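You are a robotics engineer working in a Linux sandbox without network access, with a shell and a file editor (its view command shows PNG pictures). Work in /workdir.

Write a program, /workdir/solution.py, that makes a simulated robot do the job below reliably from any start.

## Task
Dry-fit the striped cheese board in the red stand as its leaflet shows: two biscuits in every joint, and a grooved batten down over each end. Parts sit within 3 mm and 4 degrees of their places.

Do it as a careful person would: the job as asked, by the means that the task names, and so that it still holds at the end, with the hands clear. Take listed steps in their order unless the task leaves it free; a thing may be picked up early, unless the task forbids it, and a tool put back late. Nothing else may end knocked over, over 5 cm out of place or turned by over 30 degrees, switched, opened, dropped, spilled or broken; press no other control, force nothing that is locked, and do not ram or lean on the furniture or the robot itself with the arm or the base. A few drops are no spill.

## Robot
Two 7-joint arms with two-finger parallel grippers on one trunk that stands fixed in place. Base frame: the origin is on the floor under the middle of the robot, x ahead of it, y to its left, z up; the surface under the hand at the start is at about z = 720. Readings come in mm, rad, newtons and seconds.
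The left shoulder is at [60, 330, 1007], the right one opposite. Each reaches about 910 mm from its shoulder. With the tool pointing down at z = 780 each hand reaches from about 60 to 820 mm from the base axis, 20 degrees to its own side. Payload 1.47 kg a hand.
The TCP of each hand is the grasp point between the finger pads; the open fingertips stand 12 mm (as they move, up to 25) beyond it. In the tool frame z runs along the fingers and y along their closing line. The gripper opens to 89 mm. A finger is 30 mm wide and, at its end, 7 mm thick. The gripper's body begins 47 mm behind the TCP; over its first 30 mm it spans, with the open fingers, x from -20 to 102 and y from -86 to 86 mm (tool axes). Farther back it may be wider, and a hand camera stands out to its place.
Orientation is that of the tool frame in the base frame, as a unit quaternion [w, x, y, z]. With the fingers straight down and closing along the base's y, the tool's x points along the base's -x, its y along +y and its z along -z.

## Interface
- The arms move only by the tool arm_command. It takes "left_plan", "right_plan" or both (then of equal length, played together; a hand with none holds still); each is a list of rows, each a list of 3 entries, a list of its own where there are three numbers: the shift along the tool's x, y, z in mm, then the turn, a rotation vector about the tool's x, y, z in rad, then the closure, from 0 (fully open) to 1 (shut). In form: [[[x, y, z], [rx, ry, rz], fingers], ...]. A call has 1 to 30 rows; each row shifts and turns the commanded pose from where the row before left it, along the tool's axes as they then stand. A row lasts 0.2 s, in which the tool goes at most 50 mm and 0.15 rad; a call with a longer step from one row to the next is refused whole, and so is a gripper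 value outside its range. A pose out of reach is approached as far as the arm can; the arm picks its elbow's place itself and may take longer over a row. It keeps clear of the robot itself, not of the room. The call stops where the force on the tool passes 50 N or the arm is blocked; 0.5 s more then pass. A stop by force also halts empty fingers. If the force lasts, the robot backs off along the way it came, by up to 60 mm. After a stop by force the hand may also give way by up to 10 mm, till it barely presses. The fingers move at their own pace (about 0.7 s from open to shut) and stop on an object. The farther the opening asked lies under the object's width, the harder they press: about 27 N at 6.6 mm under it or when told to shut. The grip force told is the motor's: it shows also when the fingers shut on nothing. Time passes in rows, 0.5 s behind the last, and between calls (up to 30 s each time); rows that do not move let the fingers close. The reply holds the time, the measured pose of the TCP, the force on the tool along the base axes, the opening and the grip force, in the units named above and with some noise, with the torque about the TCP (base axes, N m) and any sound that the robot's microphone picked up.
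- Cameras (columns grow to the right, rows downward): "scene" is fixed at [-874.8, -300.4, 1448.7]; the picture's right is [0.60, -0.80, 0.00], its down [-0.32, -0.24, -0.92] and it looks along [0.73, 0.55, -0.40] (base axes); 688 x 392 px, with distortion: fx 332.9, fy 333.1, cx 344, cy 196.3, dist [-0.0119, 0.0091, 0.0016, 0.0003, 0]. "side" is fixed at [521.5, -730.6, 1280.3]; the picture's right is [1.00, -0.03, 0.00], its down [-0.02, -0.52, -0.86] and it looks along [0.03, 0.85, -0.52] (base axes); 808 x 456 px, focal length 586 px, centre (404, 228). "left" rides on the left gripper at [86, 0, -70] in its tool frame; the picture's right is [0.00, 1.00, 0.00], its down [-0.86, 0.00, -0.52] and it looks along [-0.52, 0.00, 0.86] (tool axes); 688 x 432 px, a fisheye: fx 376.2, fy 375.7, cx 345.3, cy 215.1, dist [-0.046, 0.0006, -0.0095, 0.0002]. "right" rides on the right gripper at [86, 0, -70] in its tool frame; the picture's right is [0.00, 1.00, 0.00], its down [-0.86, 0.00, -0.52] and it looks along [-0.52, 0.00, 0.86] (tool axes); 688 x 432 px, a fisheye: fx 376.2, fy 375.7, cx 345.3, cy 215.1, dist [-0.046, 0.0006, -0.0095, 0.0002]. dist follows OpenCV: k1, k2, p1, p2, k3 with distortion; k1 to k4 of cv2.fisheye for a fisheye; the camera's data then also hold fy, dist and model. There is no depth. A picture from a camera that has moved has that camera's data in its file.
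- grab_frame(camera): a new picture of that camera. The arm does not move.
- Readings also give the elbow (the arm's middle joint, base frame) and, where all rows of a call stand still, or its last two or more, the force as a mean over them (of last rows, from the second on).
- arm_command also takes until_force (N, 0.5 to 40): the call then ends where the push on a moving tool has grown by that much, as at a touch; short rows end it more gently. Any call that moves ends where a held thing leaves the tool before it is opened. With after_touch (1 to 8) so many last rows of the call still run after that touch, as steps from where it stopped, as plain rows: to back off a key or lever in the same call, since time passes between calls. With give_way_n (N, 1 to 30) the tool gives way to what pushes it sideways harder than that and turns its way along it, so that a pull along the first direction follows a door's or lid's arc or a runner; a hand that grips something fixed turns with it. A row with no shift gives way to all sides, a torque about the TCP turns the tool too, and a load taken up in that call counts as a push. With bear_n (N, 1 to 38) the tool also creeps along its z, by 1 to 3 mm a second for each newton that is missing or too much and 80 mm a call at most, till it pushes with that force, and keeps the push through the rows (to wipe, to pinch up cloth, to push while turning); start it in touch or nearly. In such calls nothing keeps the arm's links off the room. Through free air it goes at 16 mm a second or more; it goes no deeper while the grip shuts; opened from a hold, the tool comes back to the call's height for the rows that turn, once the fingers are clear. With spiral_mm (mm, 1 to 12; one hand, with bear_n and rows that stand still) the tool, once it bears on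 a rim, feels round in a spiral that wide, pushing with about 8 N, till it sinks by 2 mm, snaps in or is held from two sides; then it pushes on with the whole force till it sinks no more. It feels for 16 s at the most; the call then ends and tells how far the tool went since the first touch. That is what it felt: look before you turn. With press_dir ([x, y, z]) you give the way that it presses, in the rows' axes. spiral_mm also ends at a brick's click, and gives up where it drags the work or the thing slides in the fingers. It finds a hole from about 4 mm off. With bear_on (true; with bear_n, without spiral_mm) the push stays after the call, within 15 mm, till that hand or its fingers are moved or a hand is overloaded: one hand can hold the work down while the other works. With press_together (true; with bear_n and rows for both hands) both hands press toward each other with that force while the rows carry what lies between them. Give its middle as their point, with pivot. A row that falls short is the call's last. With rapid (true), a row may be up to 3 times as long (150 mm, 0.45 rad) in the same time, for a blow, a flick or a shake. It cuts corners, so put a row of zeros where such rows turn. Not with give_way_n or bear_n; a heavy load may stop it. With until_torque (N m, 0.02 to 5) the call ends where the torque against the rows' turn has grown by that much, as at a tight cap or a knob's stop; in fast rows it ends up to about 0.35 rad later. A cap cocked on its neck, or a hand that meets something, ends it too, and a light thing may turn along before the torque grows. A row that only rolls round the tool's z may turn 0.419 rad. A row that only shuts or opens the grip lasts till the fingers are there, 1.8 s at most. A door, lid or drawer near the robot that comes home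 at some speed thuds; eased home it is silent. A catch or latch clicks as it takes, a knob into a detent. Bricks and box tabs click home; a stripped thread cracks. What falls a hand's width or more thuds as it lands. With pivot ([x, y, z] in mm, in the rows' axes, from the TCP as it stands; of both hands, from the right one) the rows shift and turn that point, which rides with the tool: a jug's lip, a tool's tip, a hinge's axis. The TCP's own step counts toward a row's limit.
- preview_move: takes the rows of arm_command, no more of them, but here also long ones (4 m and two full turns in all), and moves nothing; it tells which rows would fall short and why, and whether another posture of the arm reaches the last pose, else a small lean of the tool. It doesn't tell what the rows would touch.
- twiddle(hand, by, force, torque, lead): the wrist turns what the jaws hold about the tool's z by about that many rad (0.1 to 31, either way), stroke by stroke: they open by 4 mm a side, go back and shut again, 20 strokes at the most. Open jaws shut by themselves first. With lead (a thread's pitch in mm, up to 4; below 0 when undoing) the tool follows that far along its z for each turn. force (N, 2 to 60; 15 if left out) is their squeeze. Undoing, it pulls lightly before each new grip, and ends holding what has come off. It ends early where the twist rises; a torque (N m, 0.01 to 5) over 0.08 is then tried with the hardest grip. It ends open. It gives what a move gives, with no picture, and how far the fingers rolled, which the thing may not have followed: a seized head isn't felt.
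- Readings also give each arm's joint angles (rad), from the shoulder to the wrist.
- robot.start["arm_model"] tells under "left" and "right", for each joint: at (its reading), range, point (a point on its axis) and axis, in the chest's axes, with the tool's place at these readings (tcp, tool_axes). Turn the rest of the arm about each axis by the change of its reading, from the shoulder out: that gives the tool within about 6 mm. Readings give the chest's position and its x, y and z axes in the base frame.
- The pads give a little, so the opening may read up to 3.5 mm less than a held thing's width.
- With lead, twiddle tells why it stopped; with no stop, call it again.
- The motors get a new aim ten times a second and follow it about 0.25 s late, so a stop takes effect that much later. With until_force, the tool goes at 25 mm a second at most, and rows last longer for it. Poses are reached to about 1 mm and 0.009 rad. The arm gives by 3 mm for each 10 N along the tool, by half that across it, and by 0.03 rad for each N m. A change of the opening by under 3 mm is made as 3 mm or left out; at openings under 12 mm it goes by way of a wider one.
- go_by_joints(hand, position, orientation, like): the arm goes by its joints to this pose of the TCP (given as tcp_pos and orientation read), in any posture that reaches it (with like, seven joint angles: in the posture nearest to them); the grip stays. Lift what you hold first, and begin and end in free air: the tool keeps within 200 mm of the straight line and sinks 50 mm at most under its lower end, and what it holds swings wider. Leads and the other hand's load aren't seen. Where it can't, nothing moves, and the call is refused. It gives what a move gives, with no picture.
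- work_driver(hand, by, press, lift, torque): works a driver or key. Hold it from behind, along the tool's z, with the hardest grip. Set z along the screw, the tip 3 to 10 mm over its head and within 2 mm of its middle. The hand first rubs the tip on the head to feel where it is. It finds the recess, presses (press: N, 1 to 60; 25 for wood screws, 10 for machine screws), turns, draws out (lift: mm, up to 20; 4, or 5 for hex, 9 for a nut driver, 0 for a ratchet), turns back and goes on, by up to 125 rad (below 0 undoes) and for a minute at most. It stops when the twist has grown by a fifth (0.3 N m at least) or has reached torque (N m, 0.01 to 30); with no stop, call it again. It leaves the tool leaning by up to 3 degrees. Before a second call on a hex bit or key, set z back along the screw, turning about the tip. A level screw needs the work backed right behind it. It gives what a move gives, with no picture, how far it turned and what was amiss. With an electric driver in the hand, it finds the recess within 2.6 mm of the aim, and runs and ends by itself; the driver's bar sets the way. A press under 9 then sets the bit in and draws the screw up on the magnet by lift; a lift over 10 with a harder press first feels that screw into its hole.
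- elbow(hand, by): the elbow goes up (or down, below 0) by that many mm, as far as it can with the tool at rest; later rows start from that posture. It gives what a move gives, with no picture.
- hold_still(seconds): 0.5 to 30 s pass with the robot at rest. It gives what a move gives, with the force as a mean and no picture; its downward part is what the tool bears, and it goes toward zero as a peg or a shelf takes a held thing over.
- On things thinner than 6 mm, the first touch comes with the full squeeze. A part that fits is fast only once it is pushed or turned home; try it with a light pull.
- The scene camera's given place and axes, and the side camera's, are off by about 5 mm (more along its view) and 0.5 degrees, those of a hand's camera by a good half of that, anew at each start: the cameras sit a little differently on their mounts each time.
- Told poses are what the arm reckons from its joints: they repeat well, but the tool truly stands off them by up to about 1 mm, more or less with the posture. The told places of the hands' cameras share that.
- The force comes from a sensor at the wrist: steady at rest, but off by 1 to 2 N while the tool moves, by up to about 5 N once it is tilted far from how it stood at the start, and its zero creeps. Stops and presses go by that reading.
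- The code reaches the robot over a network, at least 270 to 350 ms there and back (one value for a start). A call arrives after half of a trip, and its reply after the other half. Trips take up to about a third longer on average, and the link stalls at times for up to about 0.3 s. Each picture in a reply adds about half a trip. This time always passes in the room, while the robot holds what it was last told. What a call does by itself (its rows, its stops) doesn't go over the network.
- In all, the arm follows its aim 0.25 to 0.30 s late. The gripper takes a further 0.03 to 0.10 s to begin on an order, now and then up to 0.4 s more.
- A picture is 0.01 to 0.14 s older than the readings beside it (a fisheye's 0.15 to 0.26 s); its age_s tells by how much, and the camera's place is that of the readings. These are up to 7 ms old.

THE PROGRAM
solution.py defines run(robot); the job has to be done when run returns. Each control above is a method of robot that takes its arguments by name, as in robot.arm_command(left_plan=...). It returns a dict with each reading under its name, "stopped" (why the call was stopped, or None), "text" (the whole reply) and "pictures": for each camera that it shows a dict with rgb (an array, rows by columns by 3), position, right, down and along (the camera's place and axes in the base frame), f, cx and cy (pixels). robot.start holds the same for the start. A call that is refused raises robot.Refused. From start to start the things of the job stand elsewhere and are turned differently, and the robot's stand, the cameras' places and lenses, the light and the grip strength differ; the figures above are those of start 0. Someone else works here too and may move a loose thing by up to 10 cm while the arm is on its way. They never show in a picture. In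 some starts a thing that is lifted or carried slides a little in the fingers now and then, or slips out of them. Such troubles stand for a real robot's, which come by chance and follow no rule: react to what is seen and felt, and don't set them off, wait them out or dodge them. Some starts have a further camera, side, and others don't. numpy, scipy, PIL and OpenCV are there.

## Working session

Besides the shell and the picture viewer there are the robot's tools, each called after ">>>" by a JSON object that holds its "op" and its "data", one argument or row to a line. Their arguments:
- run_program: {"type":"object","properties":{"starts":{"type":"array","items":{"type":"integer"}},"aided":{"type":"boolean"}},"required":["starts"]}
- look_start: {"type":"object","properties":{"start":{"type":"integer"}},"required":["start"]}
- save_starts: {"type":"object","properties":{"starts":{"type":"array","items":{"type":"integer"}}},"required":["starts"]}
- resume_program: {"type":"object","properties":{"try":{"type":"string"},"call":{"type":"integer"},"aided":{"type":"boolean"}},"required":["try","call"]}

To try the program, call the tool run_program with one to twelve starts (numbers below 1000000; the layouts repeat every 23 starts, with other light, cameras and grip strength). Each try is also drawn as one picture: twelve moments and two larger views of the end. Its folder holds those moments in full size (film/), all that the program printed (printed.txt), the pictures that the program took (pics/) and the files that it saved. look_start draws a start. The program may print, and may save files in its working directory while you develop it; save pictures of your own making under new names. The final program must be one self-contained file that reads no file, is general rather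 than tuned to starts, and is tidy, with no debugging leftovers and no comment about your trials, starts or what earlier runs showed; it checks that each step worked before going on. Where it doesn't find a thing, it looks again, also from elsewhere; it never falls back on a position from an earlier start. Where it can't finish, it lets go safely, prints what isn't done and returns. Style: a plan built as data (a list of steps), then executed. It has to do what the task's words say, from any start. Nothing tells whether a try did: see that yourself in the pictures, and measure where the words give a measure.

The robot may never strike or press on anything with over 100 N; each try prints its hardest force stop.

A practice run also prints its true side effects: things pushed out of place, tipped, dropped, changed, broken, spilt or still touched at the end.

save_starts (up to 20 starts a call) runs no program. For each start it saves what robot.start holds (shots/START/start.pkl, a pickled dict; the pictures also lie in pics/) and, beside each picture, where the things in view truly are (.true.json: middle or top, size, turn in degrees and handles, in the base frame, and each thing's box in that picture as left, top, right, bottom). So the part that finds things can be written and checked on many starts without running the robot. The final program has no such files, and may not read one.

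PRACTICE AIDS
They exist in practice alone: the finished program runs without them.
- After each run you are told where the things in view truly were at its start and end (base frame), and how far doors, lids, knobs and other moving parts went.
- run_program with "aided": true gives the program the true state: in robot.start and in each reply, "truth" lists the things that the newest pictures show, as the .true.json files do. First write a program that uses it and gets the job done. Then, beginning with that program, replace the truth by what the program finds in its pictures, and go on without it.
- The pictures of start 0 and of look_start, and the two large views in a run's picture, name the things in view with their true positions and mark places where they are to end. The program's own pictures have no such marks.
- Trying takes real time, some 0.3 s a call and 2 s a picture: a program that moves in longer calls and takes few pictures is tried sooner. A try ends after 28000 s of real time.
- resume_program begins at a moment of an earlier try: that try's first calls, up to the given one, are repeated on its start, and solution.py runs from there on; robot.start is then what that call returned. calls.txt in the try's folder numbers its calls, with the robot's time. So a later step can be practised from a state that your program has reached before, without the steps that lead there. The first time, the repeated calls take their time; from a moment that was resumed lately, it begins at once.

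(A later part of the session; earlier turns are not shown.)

>>> {"op": "run_program", "data": {
  "starts": [51,52,53,54,55,56,57,58,59,60,61,62]
}}

```text
start 51: the program ran to its end; ended at 614 s after 320 calls; force stops 0; side effects: none; picture: runs/031_start51/film.png
truly, at the start (base frame, mm): 
truly, at the end (base frame, mm): tongued walnut stave middle [725.0, 50.0, 745.0], turned -90.0 degrees; tongued maple stave middle [726.0, 51.0, 847.0], turned -90.0 degrees; tongued cherry stave middle [726.0, 50.0, 813.0], turned 90.0 degrees; tongued maple stave middle [726.0, 50.0, 779.0], turned -90.0 degrees; tongued walnut stave middle [726.0, 51.0, 881.0], turned -90.0 degrees; oval beech biscuit middle [725.0, 3.0, 761.0], turned -90.0 degrees; oval beech biscuit middle [726.0, 99.0, 863.0], turned -90.0 degrees; oval beech biscuit middle [726.0, 99.0, 795.0], turned -90.0 degrees; oval beech biscuit middle [726.0, 99.0, 762.0], turned 90.0 degrees; grooved oak batten middle [725.0, -54.0, 813.0], turned -90.0 degrees; grooved oak batten middle [726.0, 154.0, 813.0], turned 90.0 degrees; brown mailer left inner wall middle [625.0, -554.0, 721.0], turned to 0.0 degrees (shut 90.0, open 0.0); brown mailer left wall top middle [625.0, -580.0, 721.0], turned to -0.0 degrees (shut 90.0, open 0.0); brown mailer left outer wall middle [625.0, -607.0, 721.0], turned to -0.0 degrees (shut 90.0, open 0.0); brown mailer left front ear middle [551.0, -613.0, 721.0], turned to -0.0 degrees (shut 90.0, open 0.0); brown mailer left back ear middle [699.0, -613.0, 721.0], turned to 0.0 degrees (shut 90.0, open 0.0)
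truly, parts that move: brown mailer left inner wall turns from 90 (shut) to 0 (open) degrees: 0 at the start, 0 to 0 on the way, 0 at the end; brown mailer left wall top turns from 90 (shut) to 0 (open) degrees: -0 at the start, -0 to -0 on the way, -0 at the end; brown mailer left outer wall turns from 90 (shut) to 0 (open) degrees: -0 at the start, -0 to -0 on the way, -0 at the end; brown mailer left front ear turns from 90 (shut) to 0 (open) degrees: -0 at the start, -0 to -0 on the way, -0 at the end; brown mailer left back ear turns from 90 (shut) to 0 (open) degrees: 0 at the start, 0 to 0 on the way, 0 at the end
The board is dry-fitted.
calls 320 t 614.2

start 52: the program ran to its end; ended at 692 s after 348 calls; force stops 0; side effects: none; picture: runs/031_start52/film.png
truly, at the start (base frame, mm): tongued walnut stave middle [706.0, 269.0, 737.0], turned -3.0 degrees; tongued maple stave middle [603.0, 357.0, 737.0], turned -3.0 degrees; tongued cherry stave middle [807.0, 41.0, 737.0], turned 102.0 degrees; tongued maple stave middle [632.0, 137.0, 737.0], turned 71.0 degrees; tongued walnut stave middle [685.0, 313.0, 737.0], turned 3.0 degrees; oval beech biscuit middle [549.0, -196.0, 737.0], turned -90.0 degrees; oval beech biscuit middle [593.0, -196.0, 737.0], turned -90.0 degrees; oval beech biscuit middle [637.0, -196.0, 737.0], turned -90.0 degrees; oval beech biscuit middle [681.0, -196.0, 737.0], turned -90.0 degrees; oval beech biscuit middle [549.0, -284.0, 737.0], turned -90.0 degrees; oval beech biscuit middle [593.0, -284.0, 737.0], turned -90.0 degrees; oval beech biscuit middle [637.0, -284.0, 737.0], turned -90.0 degrees; oval beech biscuit middle [681.0, -284.0, 737.0], turned -90.0 degrees; grooved oak batten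 middle [730.0, -310.0, 811.0], turned -90.0 degrees; grooved oak batten middle [800.0, -310.0, 811.0], turned -90.0 degrees; brown mailer left inner wall middle [625.0, -604.0, 721.0], turned to 0.0 degrees (shut 90.0, open 0.0)
truly, at the end (base frame, mm): tongued walnut stave middle [725.0, 0.0, 745.0], turned -90.0 degrees; tongued maple stave middle [725.0, 0.0, 847.0], turned -90.0 degrees; tongued cherry stave middle [725.0, 0.0, 813.0], turned 90.0 degrees; tongued maple stave middle [725.0, -1.0, 779.0], turned 90.0 degrees; tongued walnut stave middle [725.0, 0.0, 881.0], turned -90.0 degrees; oval beech biscuit middle [726.0, -48.0, 863.0], turned -90.0 degrees; oval beech biscuit middle [725.0, 47.0, 829.0], turned -90.0 degrees; oval beech biscuit middle [725.0, -48.0, 795.0], turned -90.0 degrees; oval beech biscuit middle [725.0, 48.0, 863.0], turned -90.0 degrees; oval beech biscuit middle [725.0, -48.0, 829.0], turned -90.0 degrees; oval beech biscuit middle [725.0, 48.0, 795.0], turned -90.0 degrees; grooved oak batten middle [725.0, -104.0, 813.0], turned -90.0 degrees; grooved oak batten middle [725.0, 103.0, 813.0], turned 90.0 degrees; brown mailer left inner wall middle [625.0, -604.0, 721.0], turned to 0.0 degrees (shut 90.0, open 0.0); brown mailer left wall top middle [625.0, -630.0, 721.0], turned to -0.0 degrees (shut 90.0, open 0.0); brown mailer left outer wall middle [625.0, -657.0, 721.0], turned to -0.0 degrees (shut 90.0, open 0.0)
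truly, parts that move: brown mailer left inner wall turns from 90 (shut) to 0 (open) degrees: 0 at the start, 0 to 0 on the way, 0 at the end; brown mailer left wall top turns from 90 (shut) to 0 (open) degrees: -0 at the start, -0 to -0 on the way, -0 at the end; brown mailer left outer wall turns from 90 (shut) to 0 (open) degrees: -0 at the start, -0 to -0 on the way, -0 at the end
fit right batten: the batten has left the right hand
The board is dry-fitted.
calls 348 t 692.1

start 53: the program ran to its end; ended at 820 s after 406 calls; force stops 0; side effects: none; picture: runs/031_start53/film.png
truly, at the start (base frame, mm): tongued walnut stave middle [822.0, 215.0, 737.0], turned 90.0 degrees; tongued maple stave middle [611.0, 363.0, 737.0], turned -5.0 degrees; tongued cherry stave middle [583.0, 74.0, 737.0], turned 75.0 degrees; tongued maple stave middle [645.0, 291.0, 737.0], turned -163.0 degrees; tongued walnut stave middle [724.0, 446.0, 737.0], turned 0.0 degrees; oval beech biscuit middle [549.0, -96.0, 737.0], turned -90.0 degrees; oval beech biscuit middle [593.0, -96.0, 737.0], turned -90.0 degrees; oval beech biscuit middle [637.0, -96.0, 737.0], turned -90.0 degrees; oval beech biscuit middle [681.0, -96.0, 737.0], turned -90.0 degrees; oval beech biscuit middle [549.0, -184.0, 737.0], turned -90.0 degrees; oval beech biscuit middle [593.0, -184.0, 737.0], turned -90.0 degrees; oval beech biscuit middle [637.0, -184.0, 737.0], turned -90.0 degrees; oval beech biscuit middle [681.0, -184.0, 737.0], turned -90.0 degrees; grooved oak batten middle [730.0, -210.0, 811.0], turned -90.0 degrees; grooved oak batten middle [800.0, -210.0, 811.0], turned -90.0 degrees; brown mailer left inner wall middle [625.0, -504.0, 721.0], turned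 to 0.0 degrees (shut 90.0, open 0.0)
truly, at the end (base frame, mm): tongued walnut stave middle [725.0, 100.0, 745.0], turned 90.0 degrees; tongued maple stave middle [726.0, 100.0, 847.0], turned -90.0 degrees; tongued cherry stave middle [725.0, 100.0, 813.0], turned 90.0 degrees; tongued maple stave middle [725.0, 100.0, 779.0], turned 90.0 degrees; tongued walnut stave middle [725.0, 100.0, 881.0], turned -90.0 degrees; grooved oak batten middle [725.0, -3.0, 813.0], turned -90.0 degrees; grooved oak batten middle [725.0, 203.0, 813.0], turned 90.0 degrees; brown mailer left inner wall middle [625.0, -504.0, 721.0], turned to 0.0 degrees (shut 90.0, open 0.0); brown mailer left wall top middle [625.0, -530.0, 721.0], turned to -0.0 degrees (shut 90.0, open 0.0); brown mailer left front ear middle [551.0, -563.0, 721.0], turned to -0.0 degrees (shut 90.0, open 0.0); brown mailer left outer wall middle [625.0, -557.0, 721.0], turned to -0.0 degrees (shut 90.0, open 0.0); brown mailer left back ear middle [699.0, -563.0, 721.0], turned to 0.0 degrees (shut 90.0, open 0.0); brown mailer front wall middle [550.0, -670.0, 721.0], turned to 0.0 degrees (shut 90.0, open 0.0); brown mailer middle [625.0, -670.0, 721.0], turned -90.0 degrees; brown mailer left lid wing middle [776.0, -576.0, 721.0], turned to 0.0 degrees (shut 90.0, open 0.0); brown mailer back wall middle [701.0, -670.0, 721.0], turned to -0.0 degrees (shut 90.0, open 0.0)
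truly, parts that move: brown mailer left inner wall turns from 90 (shut) to 0 (open) degrees: 0 at the start, 0 to 0 on the way, 0 at the end; brown mailer left wall top turns from 90 (shut) to 0 (open) degrees: -0 at the start, -0 to -0 on the way, -0 at the end; brown mailer left front ear turns from 90 (shut) to 0 (open) degrees: -0 at the start, -0 to -0 on the way, -0 at the end; brown mailer left outer wall turns from 90 (shut) to 0 (open) degrees: -0 at the start, -0 to -0 on the way, -0 at the end; brown mailer left back ear turns from 90 (shut) to 0 (open) degrees: 0 at the start, 0 to 0 on the way, 0 at the end; brown mailer left lid wing turns from 90 (shut) to 0 (open) degrees: 0 at the start, 0 to 0 on the way, 0 at the end; brown mailer front wall turns from 90 (shut) to 0 (open) degrees: 0 at the start, 0 to 0 on the way, 0 at the end; brown mailer back wall turns from 90 (shut) to 0 (open) degrees: -0 at the start, -0 to -0 on the way, -0 at the end
fit stave 3, the cherry stave: the cherry stave has left the left hand
fit left biscuit of joint 3: the biscuit has left the left hand
fit left batten: the batten has left the right hand
The board is dry-fitted.
calls 406 t 819.7

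start 54: the program ran to its end; ended at 980 s after 478 calls; force stops 0; side effects: none; picture: runs/031_start54/film.png
truly, at the start (base frame, mm): tongued walnut stave middle [670.0, 268.0, 737.0], turned 3.0 degrees; tongued maple stave middle [590.0, 136.0, 737.0], turned 18.0 degrees; tongued cherry stave middle [584.0, -13.0, 737.0], turned -27.0 degrees; tongued maple stave middle [716.0, 211.0, 737.0], turned -7.0 degrees; tongued walnut stave middle [780.0, 353.0, 737.0], turned 1.0 degrees; oval beech biscuit middle [549.0, -196.0, 737.0], turned -90.0 degrees; oval beech biscuit middle [593.0, -196.0, 737.0], turned -90.0 degrees; oval beech biscuit middle [637.0, -196.0, 737.0], turned -90.0 degrees; oval beech biscuit middle [681.0, -196.0, 737.0], turned -90.0 degrees; oval beech biscuit middle [549.0, -284.0, 737.0], turned -90.0 degrees; oval beech biscuit middle [593.0, -284.0, 737.0], turned -90.0 degrees; oval beech biscuit middle [637.0, -284.0, 737.0], turned -90.0 degrees; oval beech biscuit middle [681.0, -284.0, 737.0], turned -90.0 degrees; grooved oak batten middle [730.0, -310.0, 811.0], turned -90.0 degrees; grooved oak batten middle [800.0, -310.0, 811.0], turned -90.0 degrees; cheese board leaflet middle [955.0, 62.0, 853.0], turned -85.0 degrees
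truly, at the end (base frame, mm): tongued walnut stave middle [725.0, 0.0, 745.0], turned 90.0 degrees; tongued maple stave middle [725.0, -1.0, 847.0], turned -90.0 degrees; tongued cherry stave middle [725.0, -1.0, 813.0], turned -90.0 degrees; tongued maple stave middle [725.0, 0.0, 779.0], turned -90.0 degrees; tongued walnut stave middle [725.0, -1.0, 881.0], turned -90.0 degrees; grooved oak batten middle [725.0, -104.0, 813.0], turned -90.0 degrees; grooved oak batten middle [725.0, 103.0, 813.0], turned 90.0 degrees; brown mailer left inner wall middle [625.0, -604.0, 721.0], turned to 0.0 degrees (shut 90.0, open 0.0); brown mailer left wall top middle [625.0, -630.0, 721.0], turned to -0.0 degrees (shut 90.0, open 0.0); brown mailer left outer wall middle [625.0, -657.0, 721.0], turned to -0.0 degrees (shut 90.0, open 0.0); brown mailer left front ear middle [551.0, -663.0, 721.0], turned to -0.0 degrees (shut 90.0, open 0.0); brown mailer left back ear middle [699.0, -663.0, 721.0], turned to 0.0 degrees (shut 90.0, open 0.0); brown mailer left lid wing middle [776.0, -676.0, 721.0], turned to 0.0 degrees (shut 90.0, open 0.0); brown mailer front wall middle [550.0, -770.0, 721.0], turned to 0.0 degrees (shut 90.0, open 0.0); brown mailer middle [625.0, -770.0, 721.0], turned -90.0 degrees; mailer leaflet middle [982.0, -460.0, 853.0], turned -90.0 degrees
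truly, parts that move: brown mailer left inner wall turns from 90 (shut) to 0 (open) degrees: 0 at the start, 0 to 0 on the way, 0 at the end; brown mailer left lid wing turns from 90 (shut) to 0 (open) degrees: 0 at the start, 0 to 0 on the way, 0 at the end; brown mailer left wall top turns from 90 (shut) to 0 (open) degrees: -0 at the start, -0 to -0 on the way, -0 at the end; brown mailer left outer wall turns from 90 (shut) to 0 (open) degrees: -0 at the start, -0 to -0 on the way, -0 at the end; brown mailer left front ear turns from 90 (shut) to 0 (open) degrees: -0 at the start, -0 to -0 on the way, -0 at the end; brown mailer left back ear turns from 90 (shut) to 0 (open) degrees: 0 at the start, 0 to 0 on the way, 0 at the end; brown mailer front wall turns from 90 (shut) to 0 (open) degrees: 0 at the start, 0 to 0 on the way, 0 at the end
fit stave 1, the slotted walnut stave: the left hand met something on its way down to the slotted walnut stave
fit left batten: the batten has left the right hand
The board is dry-fitted.
calls 478 t 979.5

start 55: the program ran to its end; ended at 606 s after 319 calls; force stops 0; side effects: none; picture: runs/031_start55/film.png
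truly, at the start (base frame, mm): tongued walnut stave middle [695.0, 393.0, 737.0], turned 2.0 degrees; tongued maple stave middle [733.0, 355.0, 737.0], turned 1.0 degrees; tongued cherry stave middle [542.0, 202.0, 737.0], turned 100.0 degrees; tongued maple stave middle [588.0, -39.0, 737.0], turned 40.0 degrees; tongued walnut stave middle [693.0, 255.0, 737.0], turned -9.0 degrees; oval beech biscuit middle [549.0, -196.0, 737.0], turned -90.0 degrees; oval beech biscuit middle [593.0, -196.0, 737.0], turned -90.0 degrees; oval beech biscuit middle [637.0, -196.0, 737.0], turned -90.0 degrees; oval beech biscuit middle [681.0, -196.0, 737.0], turned -90.0 degrees; oval beech biscuit middle [549.0, -284.0, 737.0], turned -90.0 degrees; oval beech biscuit middle [593.0, -284.0, 737.0], turned -90.0 degrees; oval beech biscuit middle [637.0, -284.0, 737.0], turned -90.0 degrees; oval beech biscuit middle [681.0, -284.0, 737.0], turned -90.0 degrees; grooved oak batten middle [730.0, -310.0, 811.0], turned -90.0 degrees; grooved oak batten middle [800.0, -310.0, 811.0], turned -90.0 degrees
truly, at the end (base frame, mm): tongued walnut stave middle [725.0, -1.0, 745.0], turned -90.0 degrees; tongued maple stave middle [725.0, -1.0, 779.0], turned -90.0 degrees; tongued cherry stave middle [725.0, -2.0, 813.0], turned 90.0 degrees; tongued maple stave middle [725.0, -2.0, 847.0], turned 90.0 degrees; tongued walnut stave middle [725.0, -2.0, 881.0], turned -90.0 degrees; grooved oak batten middle [725.0, -105.0, 813.0], turned -90.0 degrees; grooved oak batten middle [725.0, 102.0, 813.0], turned 90.0 degrees; brown mailer left inner wall middle [625.0, -604.0, 721.0], turned to 0.0 degrees (shut 90.0, open 0.0); brown mailer left wall top middle [625.0, -630.0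, 721.0], turned to -0.0 degrees (shut 90.0, open 0.0); brown mailer left outer wall middle [625.0, -657.0, 721.0], turned to -0.0 degrees (shut 90.0, open 0.0); brown mailer left front ear middle [551.0, -663.0, 721.0], turned to -0.0 degrees (shut 90.0, open 0.0); brown mailer left back ear middle [699.0, -663.0, 721.0], turned to 0.0 degrees (shut 90.0, open 0.0); brown mailer left lid wing middle [776.0, -676.0, 721.0], turned to 0.0 degrees (shut 90.0, open 0.0); brown mailer front wall middle [550.0, -770.0, 721.0], turned to 0.0 degrees (shut 90.0, open 0.0); brown mailer middle [625.0, -770.0, 721.0], turned -90.0 degrees; mailer leaflet middle [982.0, -460.0, 853.0], turned -90.0 degrees
truly, parts that move: brown mailer left inner wall turns from 90 (shut) to 0 (open) degrees: 0 at the start, 0 to 0 on the way, 0 at the end; brown mailer left wall top turns from 90 (shut) to 0 (open) degrees: -0 at the start, -0 to -0 on the way, -0 at the end; brown mailer left outer wall turns from 90 (shut) to 0 (open) degrees: -0 at the start, -0 to -0 on the way, -0 at the end; brown mailer left front ear turns from 90 (shut) to 0 (open) degrees: -0 at the start, -0 to -0 on the way, -0 at the end; brown mailer left back ear turns from 90 (shut) to 0 (open) degrees: 0 at the start, 0 to 0 on the way, 0 at the end; brown mailer left lid wing turns from 90 (shut) to 0 (open) degrees: 0 at the start, 0 to 0 on the way, 0 at the end; brown mailer front wall turns from 90 (shut) to 0 (open) degrees: 0 at the start, 0 to 0 on the way, 0 at the end
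The board is dry-fitted.
calls 319 t 606.3

start 56: the program ran to its end; ended at 634 s after 329 calls; force stops 0; side effects: none; picture: runs/031_start56/film.png
truly, at the start (base frame, mm): 
truly, at the end (base frame, mm): tongued walnut stave middle [725.0, 1.0, 745.0], turned 90.0 degrees; tongued maple stave middle [725.0, 0.0, 779.0], turned 90.0 degrees; tongued cherry stave middle [725.0, 0.0, 813.0], turned 90.0 degrees; tongued maple stave middle [725.0, 1.0, 847.0], turned 90.0 degrees; tongued walnut stave middle [725.0, 0.0, 881.0], turned -90.0 degrees; grooved oak batten middle [725.0, -103.0, 813.0], turned -90.0 degrees; grooved oak batten middle [725.0, 104.0, 813.0], turned 90.0 degrees; brown mailer left inner wall middle [625.0, -604.0, 721.0], turned to 0.0 degrees (shut 90.0, open 0.0); brown mailer left wall top middle [625.0, -630.0, 721.0], turned to -0.0 degrees (shut 90.0, open 0.0); brown mailer left outer wall middle [625.0, -657.0, 721.0], turned to -0.0 degrees (shut 90.0, open 0.0); brown mailer left front ear middle [551.0, -663.0, 721.0], turned to -0.0 degrees (shut 90.0, open 0.0); brown mailer left back ear middle [699.0, -663.0, 721.0], turned to 0.0 degrees (shut 90.0, open 0.0); brown mailer left lid wing middle [776.0, -676.0, 721.0], turned to 0.0 degrees (shut 90.0, open 0.0); brown mailer front wall middle [550.0, -770.0, 721.0], turned to 0.0 degrees (shut 90.0, open 0.0); brown mailer middle [625.0, -770.0, 721.0], turned -90.0 degrees; mailer leaflet middle [982.0, -460.0, 853.0], turned -90.0 degrees
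truly, parts that move: brown mailer left inner wall turns from 90 (shut) to 0 (open) degrees: 0 at the start, 0 to 0 on the way, 0 at the end; brown mailer left outer wall turns from 90 (shut) to 0 (open) degrees: -0 at the start, -0 to -0 on the way, -0 at the end; brown mailer left wall top turns from 90 (shut) to 0 (open) degrees: -0 at the start, -0 to -0 on the way, -0 at the end; brown mailer left front ear turns from 90 (shut) to 0 (open) degrees: -0 at the start, -0 to -0 on the way, -0 at the end; brown mailer left back ear turns from 90 (shut) to 0 (open) degrees: 0 at the start, 0 to 0 on the way, 0 at the end; brown mailer left lid wing turns from 90 (shut) to 0 (open) degrees: 0 at the start, 0 to 0 on the way, 0 at the end; brown mailer front wall turns from 90 (shut) to 0 (open) degrees: 0 at the start, 0 to 0 on the way, 0 at the end
The board is dry-fitted.
calls 329 t 634.3

start 57: the program ran to its end; ended at 1317 s after 649 calls; force stops 0; side effects: none; picture: runs/031_start57/film.png
truly, at the start (base frame, mm): tongued walnut stave middle [540.0, -73.0, 737.0], turned -85.0 degrees; tongued maple stave middle [543.0, 174.0, 737.0], turned -79.0 degrees; tongued cherry stave middle [642.0, -73.0, 737.0], turned -103.0 degrees; tongued maple stave middle [711.0, 130.0, 737.0], turned -163.0 degrees; tongued walnut stave middle [687.0, 235.0, 737.0], turned 15.0 degrees; oval beech biscuit middle [549.0, -296.0, 737.0], turned -90.0 degrees; oval beech biscuit middle [593.0, -296.0, 737.0], turned -90.0 degrees; oval beech biscuit middle [637.0, -296.0, 737.0], turned -90.0 degrees; oval beech biscuit middle [681.0, -296.0, 737.0], turned -90.0 degrees; oval beech biscuit middle [549.0, -384.0, 737.0], turned -90.0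 degrees; oval beech biscuit middle [593.0, -384.0, 737.0], turned -90.0 degrees; oval beech biscuit middle [637.0, -384.0, 737.0], turned -90.0 degrees; oval beech biscuit middle [681.0, -384.0, 737.0], turned -90.0 degrees; grooved oak batten middle [730.0, -410.0, 811.0], turned -90.0 degrees; grooved oak batten middle [800.0, -410.0, 811.0], turned -90.0 degrees
truly, at the end (base frame, mm): tongued walnut stave middle [725.0, -102.0, 745.0], turned -90.0 degrees; tongued maple stave middle [725.0, -101.0, 847.0], turned -90.0 degrees; tongued cherry stave middle [725.0, -102.0, 813.0], turned -90.0 degrees; tongued maple stave middle [725.0, -102.0, 779.0], turned -90.0 degrees; tongued walnut stave middle [725.0, -102.0, 881.0], turned 90.0 degrees; oval beech biscuit middle [725.0, -150.0, 761.0], turned 90.0 degrees; grooved oak batten middle [725.0, 3.0, 813.0], turned 90.0 degrees; grooved oak batten middle [644.0, 48.0, 733.0], turned 180.0 degrees; brown mailer left inner wall middle [625.0, -704.0, 721.0], turned to 0.0 degrees (shut 90.0, open 0.0); brown mailer left wall top middle [625.0, -730.0, 721.0], turned to -0.0 degrees (shut 90.0, open 0.0); brown mailer left outer wall middle [625.0, -757.0, 721.0], turned to -0.0 degrees (shut 90.0, open 0.0); brown mailer left front ear middle [551.0, -763.0, 721.0], turned to -0.0 degrees (shut 90.0, open 0.0); brown mailer left back ear middle [699.0, -763.0, 721.0], turned to 0.0 degrees (shut 90.0, open 0.0)
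truly, parts that move: brown mailer left inner wall turns from 90 (shut) to 0 (open) degrees: 0 at the start, 0 to 0 on the way, 0 at the end; brown mailer left wall top turns from 90 (shut) to 0 (open) degrees: -0 at the start, -0 to -0 on the way, -0 at the end; brown mailer left outer wall turns from 90 (shut) to 0 (open) degrees: -0 at the start, -0 to -0 on the way, -0 at the end; brown mailer left front ear turns from 90 (shut) to 0 (open) degrees: -0 at the start, -0 to -0 on the way, -0 at the end; brown mailer left back ear turns from 90 (shut) to 0 (open) degrees: 0 at the start, 0 to 0 on the way, 0 at the end
fit stave 4, the maple stave: the maple stave has left the right hand
fit right batten: the batten does not go in
fit right batten: the batten has slid in the fingers
fit right batten: the batten does not go in
fit left batten: the batten does not go in
look again at the right batten: the batten is not seen in its place
The board is dry-fitted.
calls 649 t 1316.7

start 58: the program ran to its end; ended at 641 s after 330 calls; force stops 0; side effects: none; picture: runs/031_start58/film.png
truly, at the start (base frame, mm): tongued walnut stave middle [610.0, 97.0, 737.0], turned 78.0 degrees; tongued maple stave middle [690.0, 356.0, 737.0], turned -5.0 degrees; tongued cherry stave middle [759.0, 156.0, 737.0], turned -171.0 degrees; tongued maple stave middle [722.0, 249.0, 737.0], turned -10.0 degrees; tongued walnut stave middle [695.0, 301.0, 737.0], turned -1.0 degrees; oval beech biscuit middle [549.0, -196.0, 737.0], turned -90.0 degrees; oval beech biscuit middle [593.0, -196.0, 737.0], turned -90.0 degrees; oval beech biscuit middle [637.0, -196.0, 737.0], turned -90.0 degrees; oval beech biscuit middle [681.0, -196.0, 737.0],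 turned -90.0 degrees; oval beech biscuit middle [549.0, -284.0, 737.0], turned -90.0 degrees; oval beech biscuit middle [593.0, -284.0, 737.0], turned -90.0 degrees; oval beech biscuit middle [637.0, -284.0, 737.0], turned -90.0 degrees; oval beech biscuit middle [681.0, -284.0, 737.0], turned -90.0 degrees; grooved oak batten middle [730.0, -310.0, 811.0], turned -90.0 degrees; grooved oak batten middle [800.0, -310.0, 811.0], turned -90.0 degrees; brown mailer left inner wall middle [625.0, -604.0, 721.0], turned to 0.0 degrees (shut 90.0, open 0.0)
truly, at the end (base frame, mm): tongued walnut stave middle [725.0, 0.0, 745.0], turned 90.0 degrees; tongued maple stave middle [726.0, 0.0, 847.0], turned -90.0 degrees; tongued cherry stave middle [726.0, 0.0, 813.0], turned 90.0 degrees; tongued maple stave middle [726.0, 0.0, 779.0], turned -90.0 degrees; tongued walnut stave middle [726.0, 0.0, 881.0], turned -90.0 degrees; grooved oak batten middle [725.0, -103.0, 813.0], turned -90.0 degrees; grooved oak batten middle [726.0, 103.0, 813.0], turned 90.0 degrees; brown mailer left inner wall middle [625.0, -604.0, 721.0], turned to 0.0 degrees (shut 90.0, open 0.0); brown mailer left wall top middle [625.0, -630.0, 721.0], turned to -0.0 degrees (shut 90.0, open 0.0); brown mailer left outer wall middle [625.0, -657.0, 721.0], turned to -0.0 degrees (shut 90.0, open 0.0); brown mailer left front ear middle [551.0, -663.0, 721.0], turned to -0.0 degrees (shut 90.0, open 0.0); brown mailer left back ear middle [699.0, -663.0, 721.0], turned to 0.0 degrees (shut 90.0, open 0.0); brown mailer left lid wing middle [776.0, -676.0, 721.0], turned to 0.0 degrees (shut 90.0, open 0.0); brown mailer front wall middle [550.0, -770.0, 721.0], turned to 0.0 degrees (shut 90.0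, open 0.0); brown mailer middle [625.0, -770.0, 721.0], turned -90.0 degrees; mailer leaflet middle [982.0, -460.0, 853.0], turned -90.0 degrees
truly, parts that move: brown mailer left inner wall turns from 90 (shut) to 0 (open) degrees: 0 at the start, 0 to 0 on the way, 0 at the end; brown mailer left wall top turns from 90 (shut) to 0 (open) degrees: -0 at the start, -0 to -0 on the way, -0 at the end; brown mailer left outer wall turns from 90 (shut) to 0 (open) degrees: -0 at the start, -0 to -0 on the way, -0 at the end; brown mailer left front ear turns from 90 (shut) to 0 (open) degrees: -0 at the start, -0 to -0 on the way, -0 at the end; brown mailer left back ear turns from 90 (shut) to 0 (open) degrees: 0 at the start, 0 to 0 on the way, 0 at the end; brown mailer left lid wing turns from 90 (shut) to 0 (open) degrees: 0 at the start, 0 to 0 on the way, 0 at the end; brown mailer front wall turns from 90 (shut) to 0 (open) degrees: 0 at the start, 0 to 0 on the way, 0 at the end
fit stave 5, the plain walnut stave: the plain walnut stave is not where it was seen
The board is dry-fitted.
calls 330 t 640.6

start 59: the program ran to its end; ended at 1055 s after 492 calls; force stops 0; side effects: none; picture: runs/031_start59/film.png
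truly, at the start (base frame, mm): 
truly, at the end (base frame, mm): tongued walnut stave middle [725.0, 50.0, 745.0], turned 90.0 degrees; tongued maple stave middle [725.0, 50.0, 779.0], turned -90.0 degrees; tongued cherry stave middle [725.0, 51.0, 813.0], turned -90.0 degrees; tongued maple stave middle [725.0, 51.0, 847.0], turned -90.0 degrees; tongued walnut stave middle [726.0, 51.0, 881.0], turned -90.0 degrees; grooved oak batten middle [725.0, -53.0, 813.0], turned -90.0 degrees; grooved oak batten middle [726.0, 154.0, 813.0], turned 90.0 degrees; brown mailer left inner wall middle [625.0, -554.0, 721.0], turned to 0.0 degrees (shut 90.0, open 0.0); brown mailer left wall top middle [625.0, -580.0, 721.0], turned to -0.0 degrees (shut 90.0, open 0.0); brown mailer left outer wall middle [625.0, -607.0, 721.0], turned to -0.0 degrees (shut 90.0, open 0.0); brown mailer left front ear middle [551.0, -613.0, 721.0], turned to -0.0 degrees (shut 90.0, open 0.0); brown mailer left back ear middle [699.0, -613.0, 721.0], turned to 0.0 degrees (shut 90.0, open 0.0); brown mailer left lid wing middle [776.0, -626.0, 721.0], turned to 0.0 degrees (shut 90.0, open 0.0); brown mailer front wall middle [550.0, -720.0, 721.0], turned to 0.0 degrees (shut 90.0, open 0.0); brown mailer middle [625.0, -720.0, 721.0], turned -90.0 degrees; brown mailer back wall middle [701.0, -720.0, 721.0], turned to -0.0 degrees (shut 90.0, open 0.0)
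truly, parts that move: brown mailer left inner wall turns from 90 (shut) to 0 (open) degrees: 0 at the start, 0 to 0 on the way, 0 at the end; brown mailer left wall top turns from 90 (shut) to 0 (open) degrees: -0 at the start, -0 to -0 on the way, -0 at the end; brown mailer left outer wall turns from 90 (shut) to 0 (open) degrees: -0 at the start, -0 to -0 on the way, -0 at the end; brown mailer left front ear turns from 90 (shut) to 0 (open) degrees: -0 at the start, -0 to -0 on the way, -0 at the end; brown mailer left back ear turns from 90 (shut) to 0 (open) degrees: 0 at the start, 0 to 0 on the way, 0 at the end; brown mailer left lid wing turns from 90 (shut) to 0 (open) degrees: 0 at the start, 0 to 0 on the way, 0 at the end; brown mailer front wall turns from 90 (shut) to 0 (open) degrees: 0 at the start, 0 to 0 on the way, 0 at the end; brown mailer back wall turns from 90 (shut) to 0 (open) degrees: -0 at the start, -0 to -0 on the way, -0 at the end
fit stave 1, the slotted walnut stave: the slotted walnut stave has left the left hand
fit right biscuit of joint 1: the biscuit has left the left hand
fit stave 5, the plain walnut stave: the plain walnut stave has left the left hand
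The board is dry-fitted.
calls 492 t 1054.8

start 60: the program ran to its end; ended at 601 s after 316 calls; force stops 0; side effects: none; picture: runs/031_start60/film.png
truly, at the start (base frame, mm): tongued walnut stave middle [549.0, 109.0, 737.0], turned -95.0 degrees; tongued maple stave middle [746.0, 366.0, 737.0], turned 170.0 degrees; tongued cherry stave middle [699.0, 171.0, 737.0], turned 1.0 degrees; tongued maple stave middle [695.0, 236.0, 737.0], turned 8.0 degrees; tongued walnut stave middle [687.0, 308.0, 737.0], turned 2.0 degrees; oval beech biscuit middle [549.0, -196.0, 737.0], turned -90.0 degrees; oval beech biscuit middle [593.0, -196.0, 737.0], turned -90.0 degrees; oval beech biscuit middle [637.0, -196.0, 737.0], turned -90.0 degrees; oval beech biscuit middle [681.0, -196.0, 737.0], turned -90.0 degrees; oval beech biscuit middle [549.0, -284.0, 737.0], turned -90.0 degrees; oval beech biscuit middle [593.0, -284.0, 737.0], turned -90.0 degrees; oval beech biscuit middle [637.0, -284.0, 737.0], turned -90.0 degrees; oval beech biscuit middle [681.0, -284.0, 737.0], turned -90.0 degrees; grooved oak batten middle [730.0, -310.0, 811.0], turned -90.0 degrees; grooved oak batten middle [800.0, -310.0, 811.0], turned -90.0 degrees
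truly, at the end (base frame, mm): tongued walnut stave middle [725.0, -1.0, 745.0], turned -90.0 degrees; tongued maple stave middle [725.0, -1.0, 779.0], turned 90.0 degrees; tongued cherry stave middle [725.0, -1.0, 813.0], turned -90.0 degrees; tongued maple stave middle [725.0, -1.0, 847.0], turned -90.0 degrees; tongued walnut stave middle [725.0, -2.0, 881.0], turned -90.0 degrees; oval beech biscuit middle [725.0, -49.0, 863.0], turned -90.0 degrees; oval beech biscuit middle [725.0, 46.0, 829.0], turned -90.0 degrees; oval beech biscuit middle [725.0, 47.0, 795.0], turned -90.0 degrees; oval beech biscuit middle [725.0, 46.0, 761.0], turned 90.0 degrees; oval beech biscuit middle [725.0, 47.0, 863.0], turned -90.0 degrees; oval beech biscuit middle [725.0, -50.0, 829.0], turned -90.0 degrees; oval beech biscuit middle [725.0, -49.0, 795.0], turned -90.0 degrees; oval beech biscuit middle [725.0, -48.0, 762.0], turned 90.0 degrees; grooved oak batten middle [725.0, -104.0, 813.0], turned -90.0 degrees; grooved oak batten middle [725.0, 102.0, 813.0], turned 90.0 degrees; brown mailer left inner wall middle [625.0, -604.0, 721.0], turned to 0.0 degrees (shut 90.0, open 0.0)
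truly, parts that move: brown mailer left inner wall turns from 90 (shut) to 0 (open) degrees: 0 at the start, 0 to 0 on the way, 0 at the end
The board is dry-fitted.
calls 316 t 600.8

start 61: the program ran to its end; ended at 630 s after 329 calls; force stops 0; side effects: none; picture: runs/031_start61/film.png
truly, at the start (base frame, mm): 
truly, at the end (base frame, mm): tongued walnut stave middle [725.0, 101.0, 745.0], turned -90.0 degrees; tongued maple stave middle [725.0, 101.0, 779.0], turned -90.0 degrees; tongued cherry stave middle [725.0, 100.0, 813.0], turned -90.0 degrees; tongued maple stave middle [725.0, 100.0, 847.0], turned -90.0 degrees; tongued walnut stave middle [725.0, 100.0, 881.0], turned -90.0 degrees; grooved oak batten middle [725.0, -3.0, 813.0], turned -90.0 degrees; grooved oak batten middle [725.0, 204.0, 813.0], turned 90.0 degrees; brown mailer left inner wall middle [625.0, -504.0, 721.0], turned to 0.0 degrees (shut 90.0, open 0.0); brown mailer left wall top middle [625.0, -530.0, 721.0], turned to -0.0 degrees (shut 90.0, open 0.0); brown mailer left front ear middle [551.0, -563.0, 721.0], turned to -0.0 degrees (shut 90.0, open 0.0); brown mailer left outer wall middle [625.0, -557.0, 721.0], turned to -0.0 degrees (shut 90.0, open 0.0); brown mailer left back ear middle [699.0, -563.0, 721.0], turned to 0.0 degrees (shut 90.0, open 0.0); brown mailer front wall middle [550.0, -670.0, 721.0], turned to 0.0 degrees (shut 90.0, open 0.0); brown mailer middle [625.0, -670.0, 721.0], turned -90.0 degrees; brown mailer left lid wing middle [776.0, -576.0, 721.0], turned to 0.0 degrees (shut 90.0, open 0.0); brown mailer back wall middle [701.0, -670.0, 721.0], turned to -0.0 degrees (shut 90.0, open 0.0)
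truly, parts that move: brown mailer left inner wall turns from 90 (shut) to 0 (open) degrees: 0 at the start, 0 to 0 on the way, 0 at the end; brown mailer left wall top turns from 90 (shut) to 0 (open) degrees: -0 at the start, -0 to -0 on the way, -0 at the end; brown mailer left front ear turns from 90 (shut) to 0 (open) degrees: -0 at the start, -0 to -0 on the way, -0 at the end; brown mailer left outer wall turns from 90 (shut) to 0 (open) degrees: -0 at the start, -0 to -0 on the way, -0 at the end; brown mailer left back ear turns from 90 (shut) to 0 (open) degrees: 0 at the start, 0 to 0 on the way, 0 at the end; brown mailer front wall turns from 90 (shut) to 0 (open) degrees: 0 at the start, 0 to 0 on the way, 0 at the end; brown mailer left lid wing turns from 90 (shut) to 0 (open) degrees: 0 at the start, 0 to 0 on the way, 0 at the end; brown mailer back wall turns from 90 (shut) to 0 (open) degrees: -0 at the start, -0 to -0 on the way, -0 at the end
The board is dry-fitted.
calls 329 t 630.3

start 62: the program ran to its end; ended at 729 s after 374 calls; force stops 0; side effects: none; picture: runs/031_start62/film.png
truly, at the start (base frame, mm): tongued walnut stave middle [652.0, 370.0, 737.0], turned 2.0 degrees; tongued maple stave middle [795.0, 466.0, 737.0], turned 10.0 degrees; tongued cherry stave middle [663.0, 219.0, 737.0], turned -117.0 degrees; tongued maple stave middle [558.0, 215.0, 737.0], turned -101.0 degrees; tongued walnut stave middle [685.0, 407.0, 737.0], turned 0.0 degrees; oval beech biscuit middle [549.0, -96.0, 737.0], turned -90.0 degrees; oval beech biscuit middle [593.0, -96.0, 737.0], turned -90.0 degrees; oval beech biscuit middle [637.0, -96.0, 737.0], turned -90.0 degrees; oval beech biscuit middle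 [681.0, -96.0, 737.0], turned -90.0 degrees; oval beech biscuit middle [549.0, -184.0, 737.0], turned -90.0 degrees; oval beech biscuit middle [593.0, -184.0, 737.0], turned -90.0 degrees; oval beech biscuit middle [637.0, -184.0, 737.0], turned -90.0 degrees; oval beech biscuit middle [681.0, -184.0, 737.0], turned -90.0 degrees; grooved oak batten middle [730.0, -210.0, 811.0], turned -90.0 degrees; grooved oak batten middle [800.0, -210.0, 811.0], turned -90.0 degrees; brown mailer front wall middle [550.0, -670.0, 721.0], turned to 0.0 degrees (shut 90.0, open 0.0)
truly, at the end (base frame, mm): tongued walnut stave middle [725.0, 100.0, 745.0], turned -90.0 degrees; tongued maple stave middle [725.0, 101.0, 779.0], turned -90.0 degrees; tongued cherry stave middle [725.0, 101.0, 813.0], turned 90.0 degrees; tongued maple stave middle [726.0, 101.0, 847.0], turned -90.0 degrees; tongued walnut stave middle [726.0, 101.0, 881.0], turned -90.0 degrees; grooved oak batten middle [725.0, -3.0, 813.0], turned -90.0 degrees; grooved oak batten middle [725.0, 204.0, 813.0], turned 90.0 degrees; brown mailer left inner wall middle [625.0, -504.0, 721.0], turned to 0.0 degrees (shut 90.0, open 0.0); brown mailer left wall top middle [625.0, -530.0, 721.0], turned to -0.0 degrees (shut 90.0, open 0.0); brown mailer left front ear middle [551.0, -563.0, 721.0], turned to -0.0 degrees (shut 90.0, open 0.0); brown mailer left outer wall middle [625.0, -557.0, 721.0], turned to -0.0 degrees (shut 90.0, open 0.0); brown mailer left back ear middle [699.0, -563.0, 721.0], turned to 0.0 degrees (shut 90.0, open 0.0); brown mailer front wall middle [550.0, -670.0, 721.0], turned to 0.0 degrees (shut 90.0, open 0.0); brown mailer middle [625.0, -670.0, 721.0], turned -90.0 degrees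; brown mailer left lid wing middle [776.0, -576.0, 721.0], turned to 0.0 degrees (shut 90.0, open 0.0); brown mailer back wall middle [701.0, -670.0, 721.0], turned to -0.0 degrees (shut 90.0, open 0.0)
truly, parts that move: brown mailer front wall turns from 90 (shut) to 0 (open) degrees: 0 at the start, 0 to 0 on the way, 0 at the end; brown mailer left inner wall turns from 90 (shut) to 0 (open) degrees: 0 at the start, 0 to 0 on the way, 0 at the end; brown mailer left wall top turns from 90 (shut) to 0 (open) degrees: -0 at the start, -0 to -0 on the way, -0 at the end; brown mailer left front ear turns from 90 (shut) to 0 (open) degrees: -0 at the start, -0 to -0 on the way, -0 at the end; brown mailer left outer wall turns from 90 (shut) to 0 (open) degrees: -0 at the start, -0 to -0 on the way, -0 at the end; brown mailer left back ear turns from 90 (shut) to 0 (open) degrees: 0 at the start, 0 to 0 on the way, 0 at the end; brown mailer left lid wing turns from 90 (shut) to 0 (open) degrees: 0 at the start, 0 to 0 on the way, 0 at the end; brown mailer back wall turns from 90 (shut) to 0 (open) degrees: -0 at the start, -0 to -0 on the way, -0 at the end
fit stave 5, the plain walnut stave: the plain walnut stave has left the left hand
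fit stave 5, the plain walnut stave: the plain walnut stave has left the left hand
The board is dry-fitted.
calls 374 t 729.1
```

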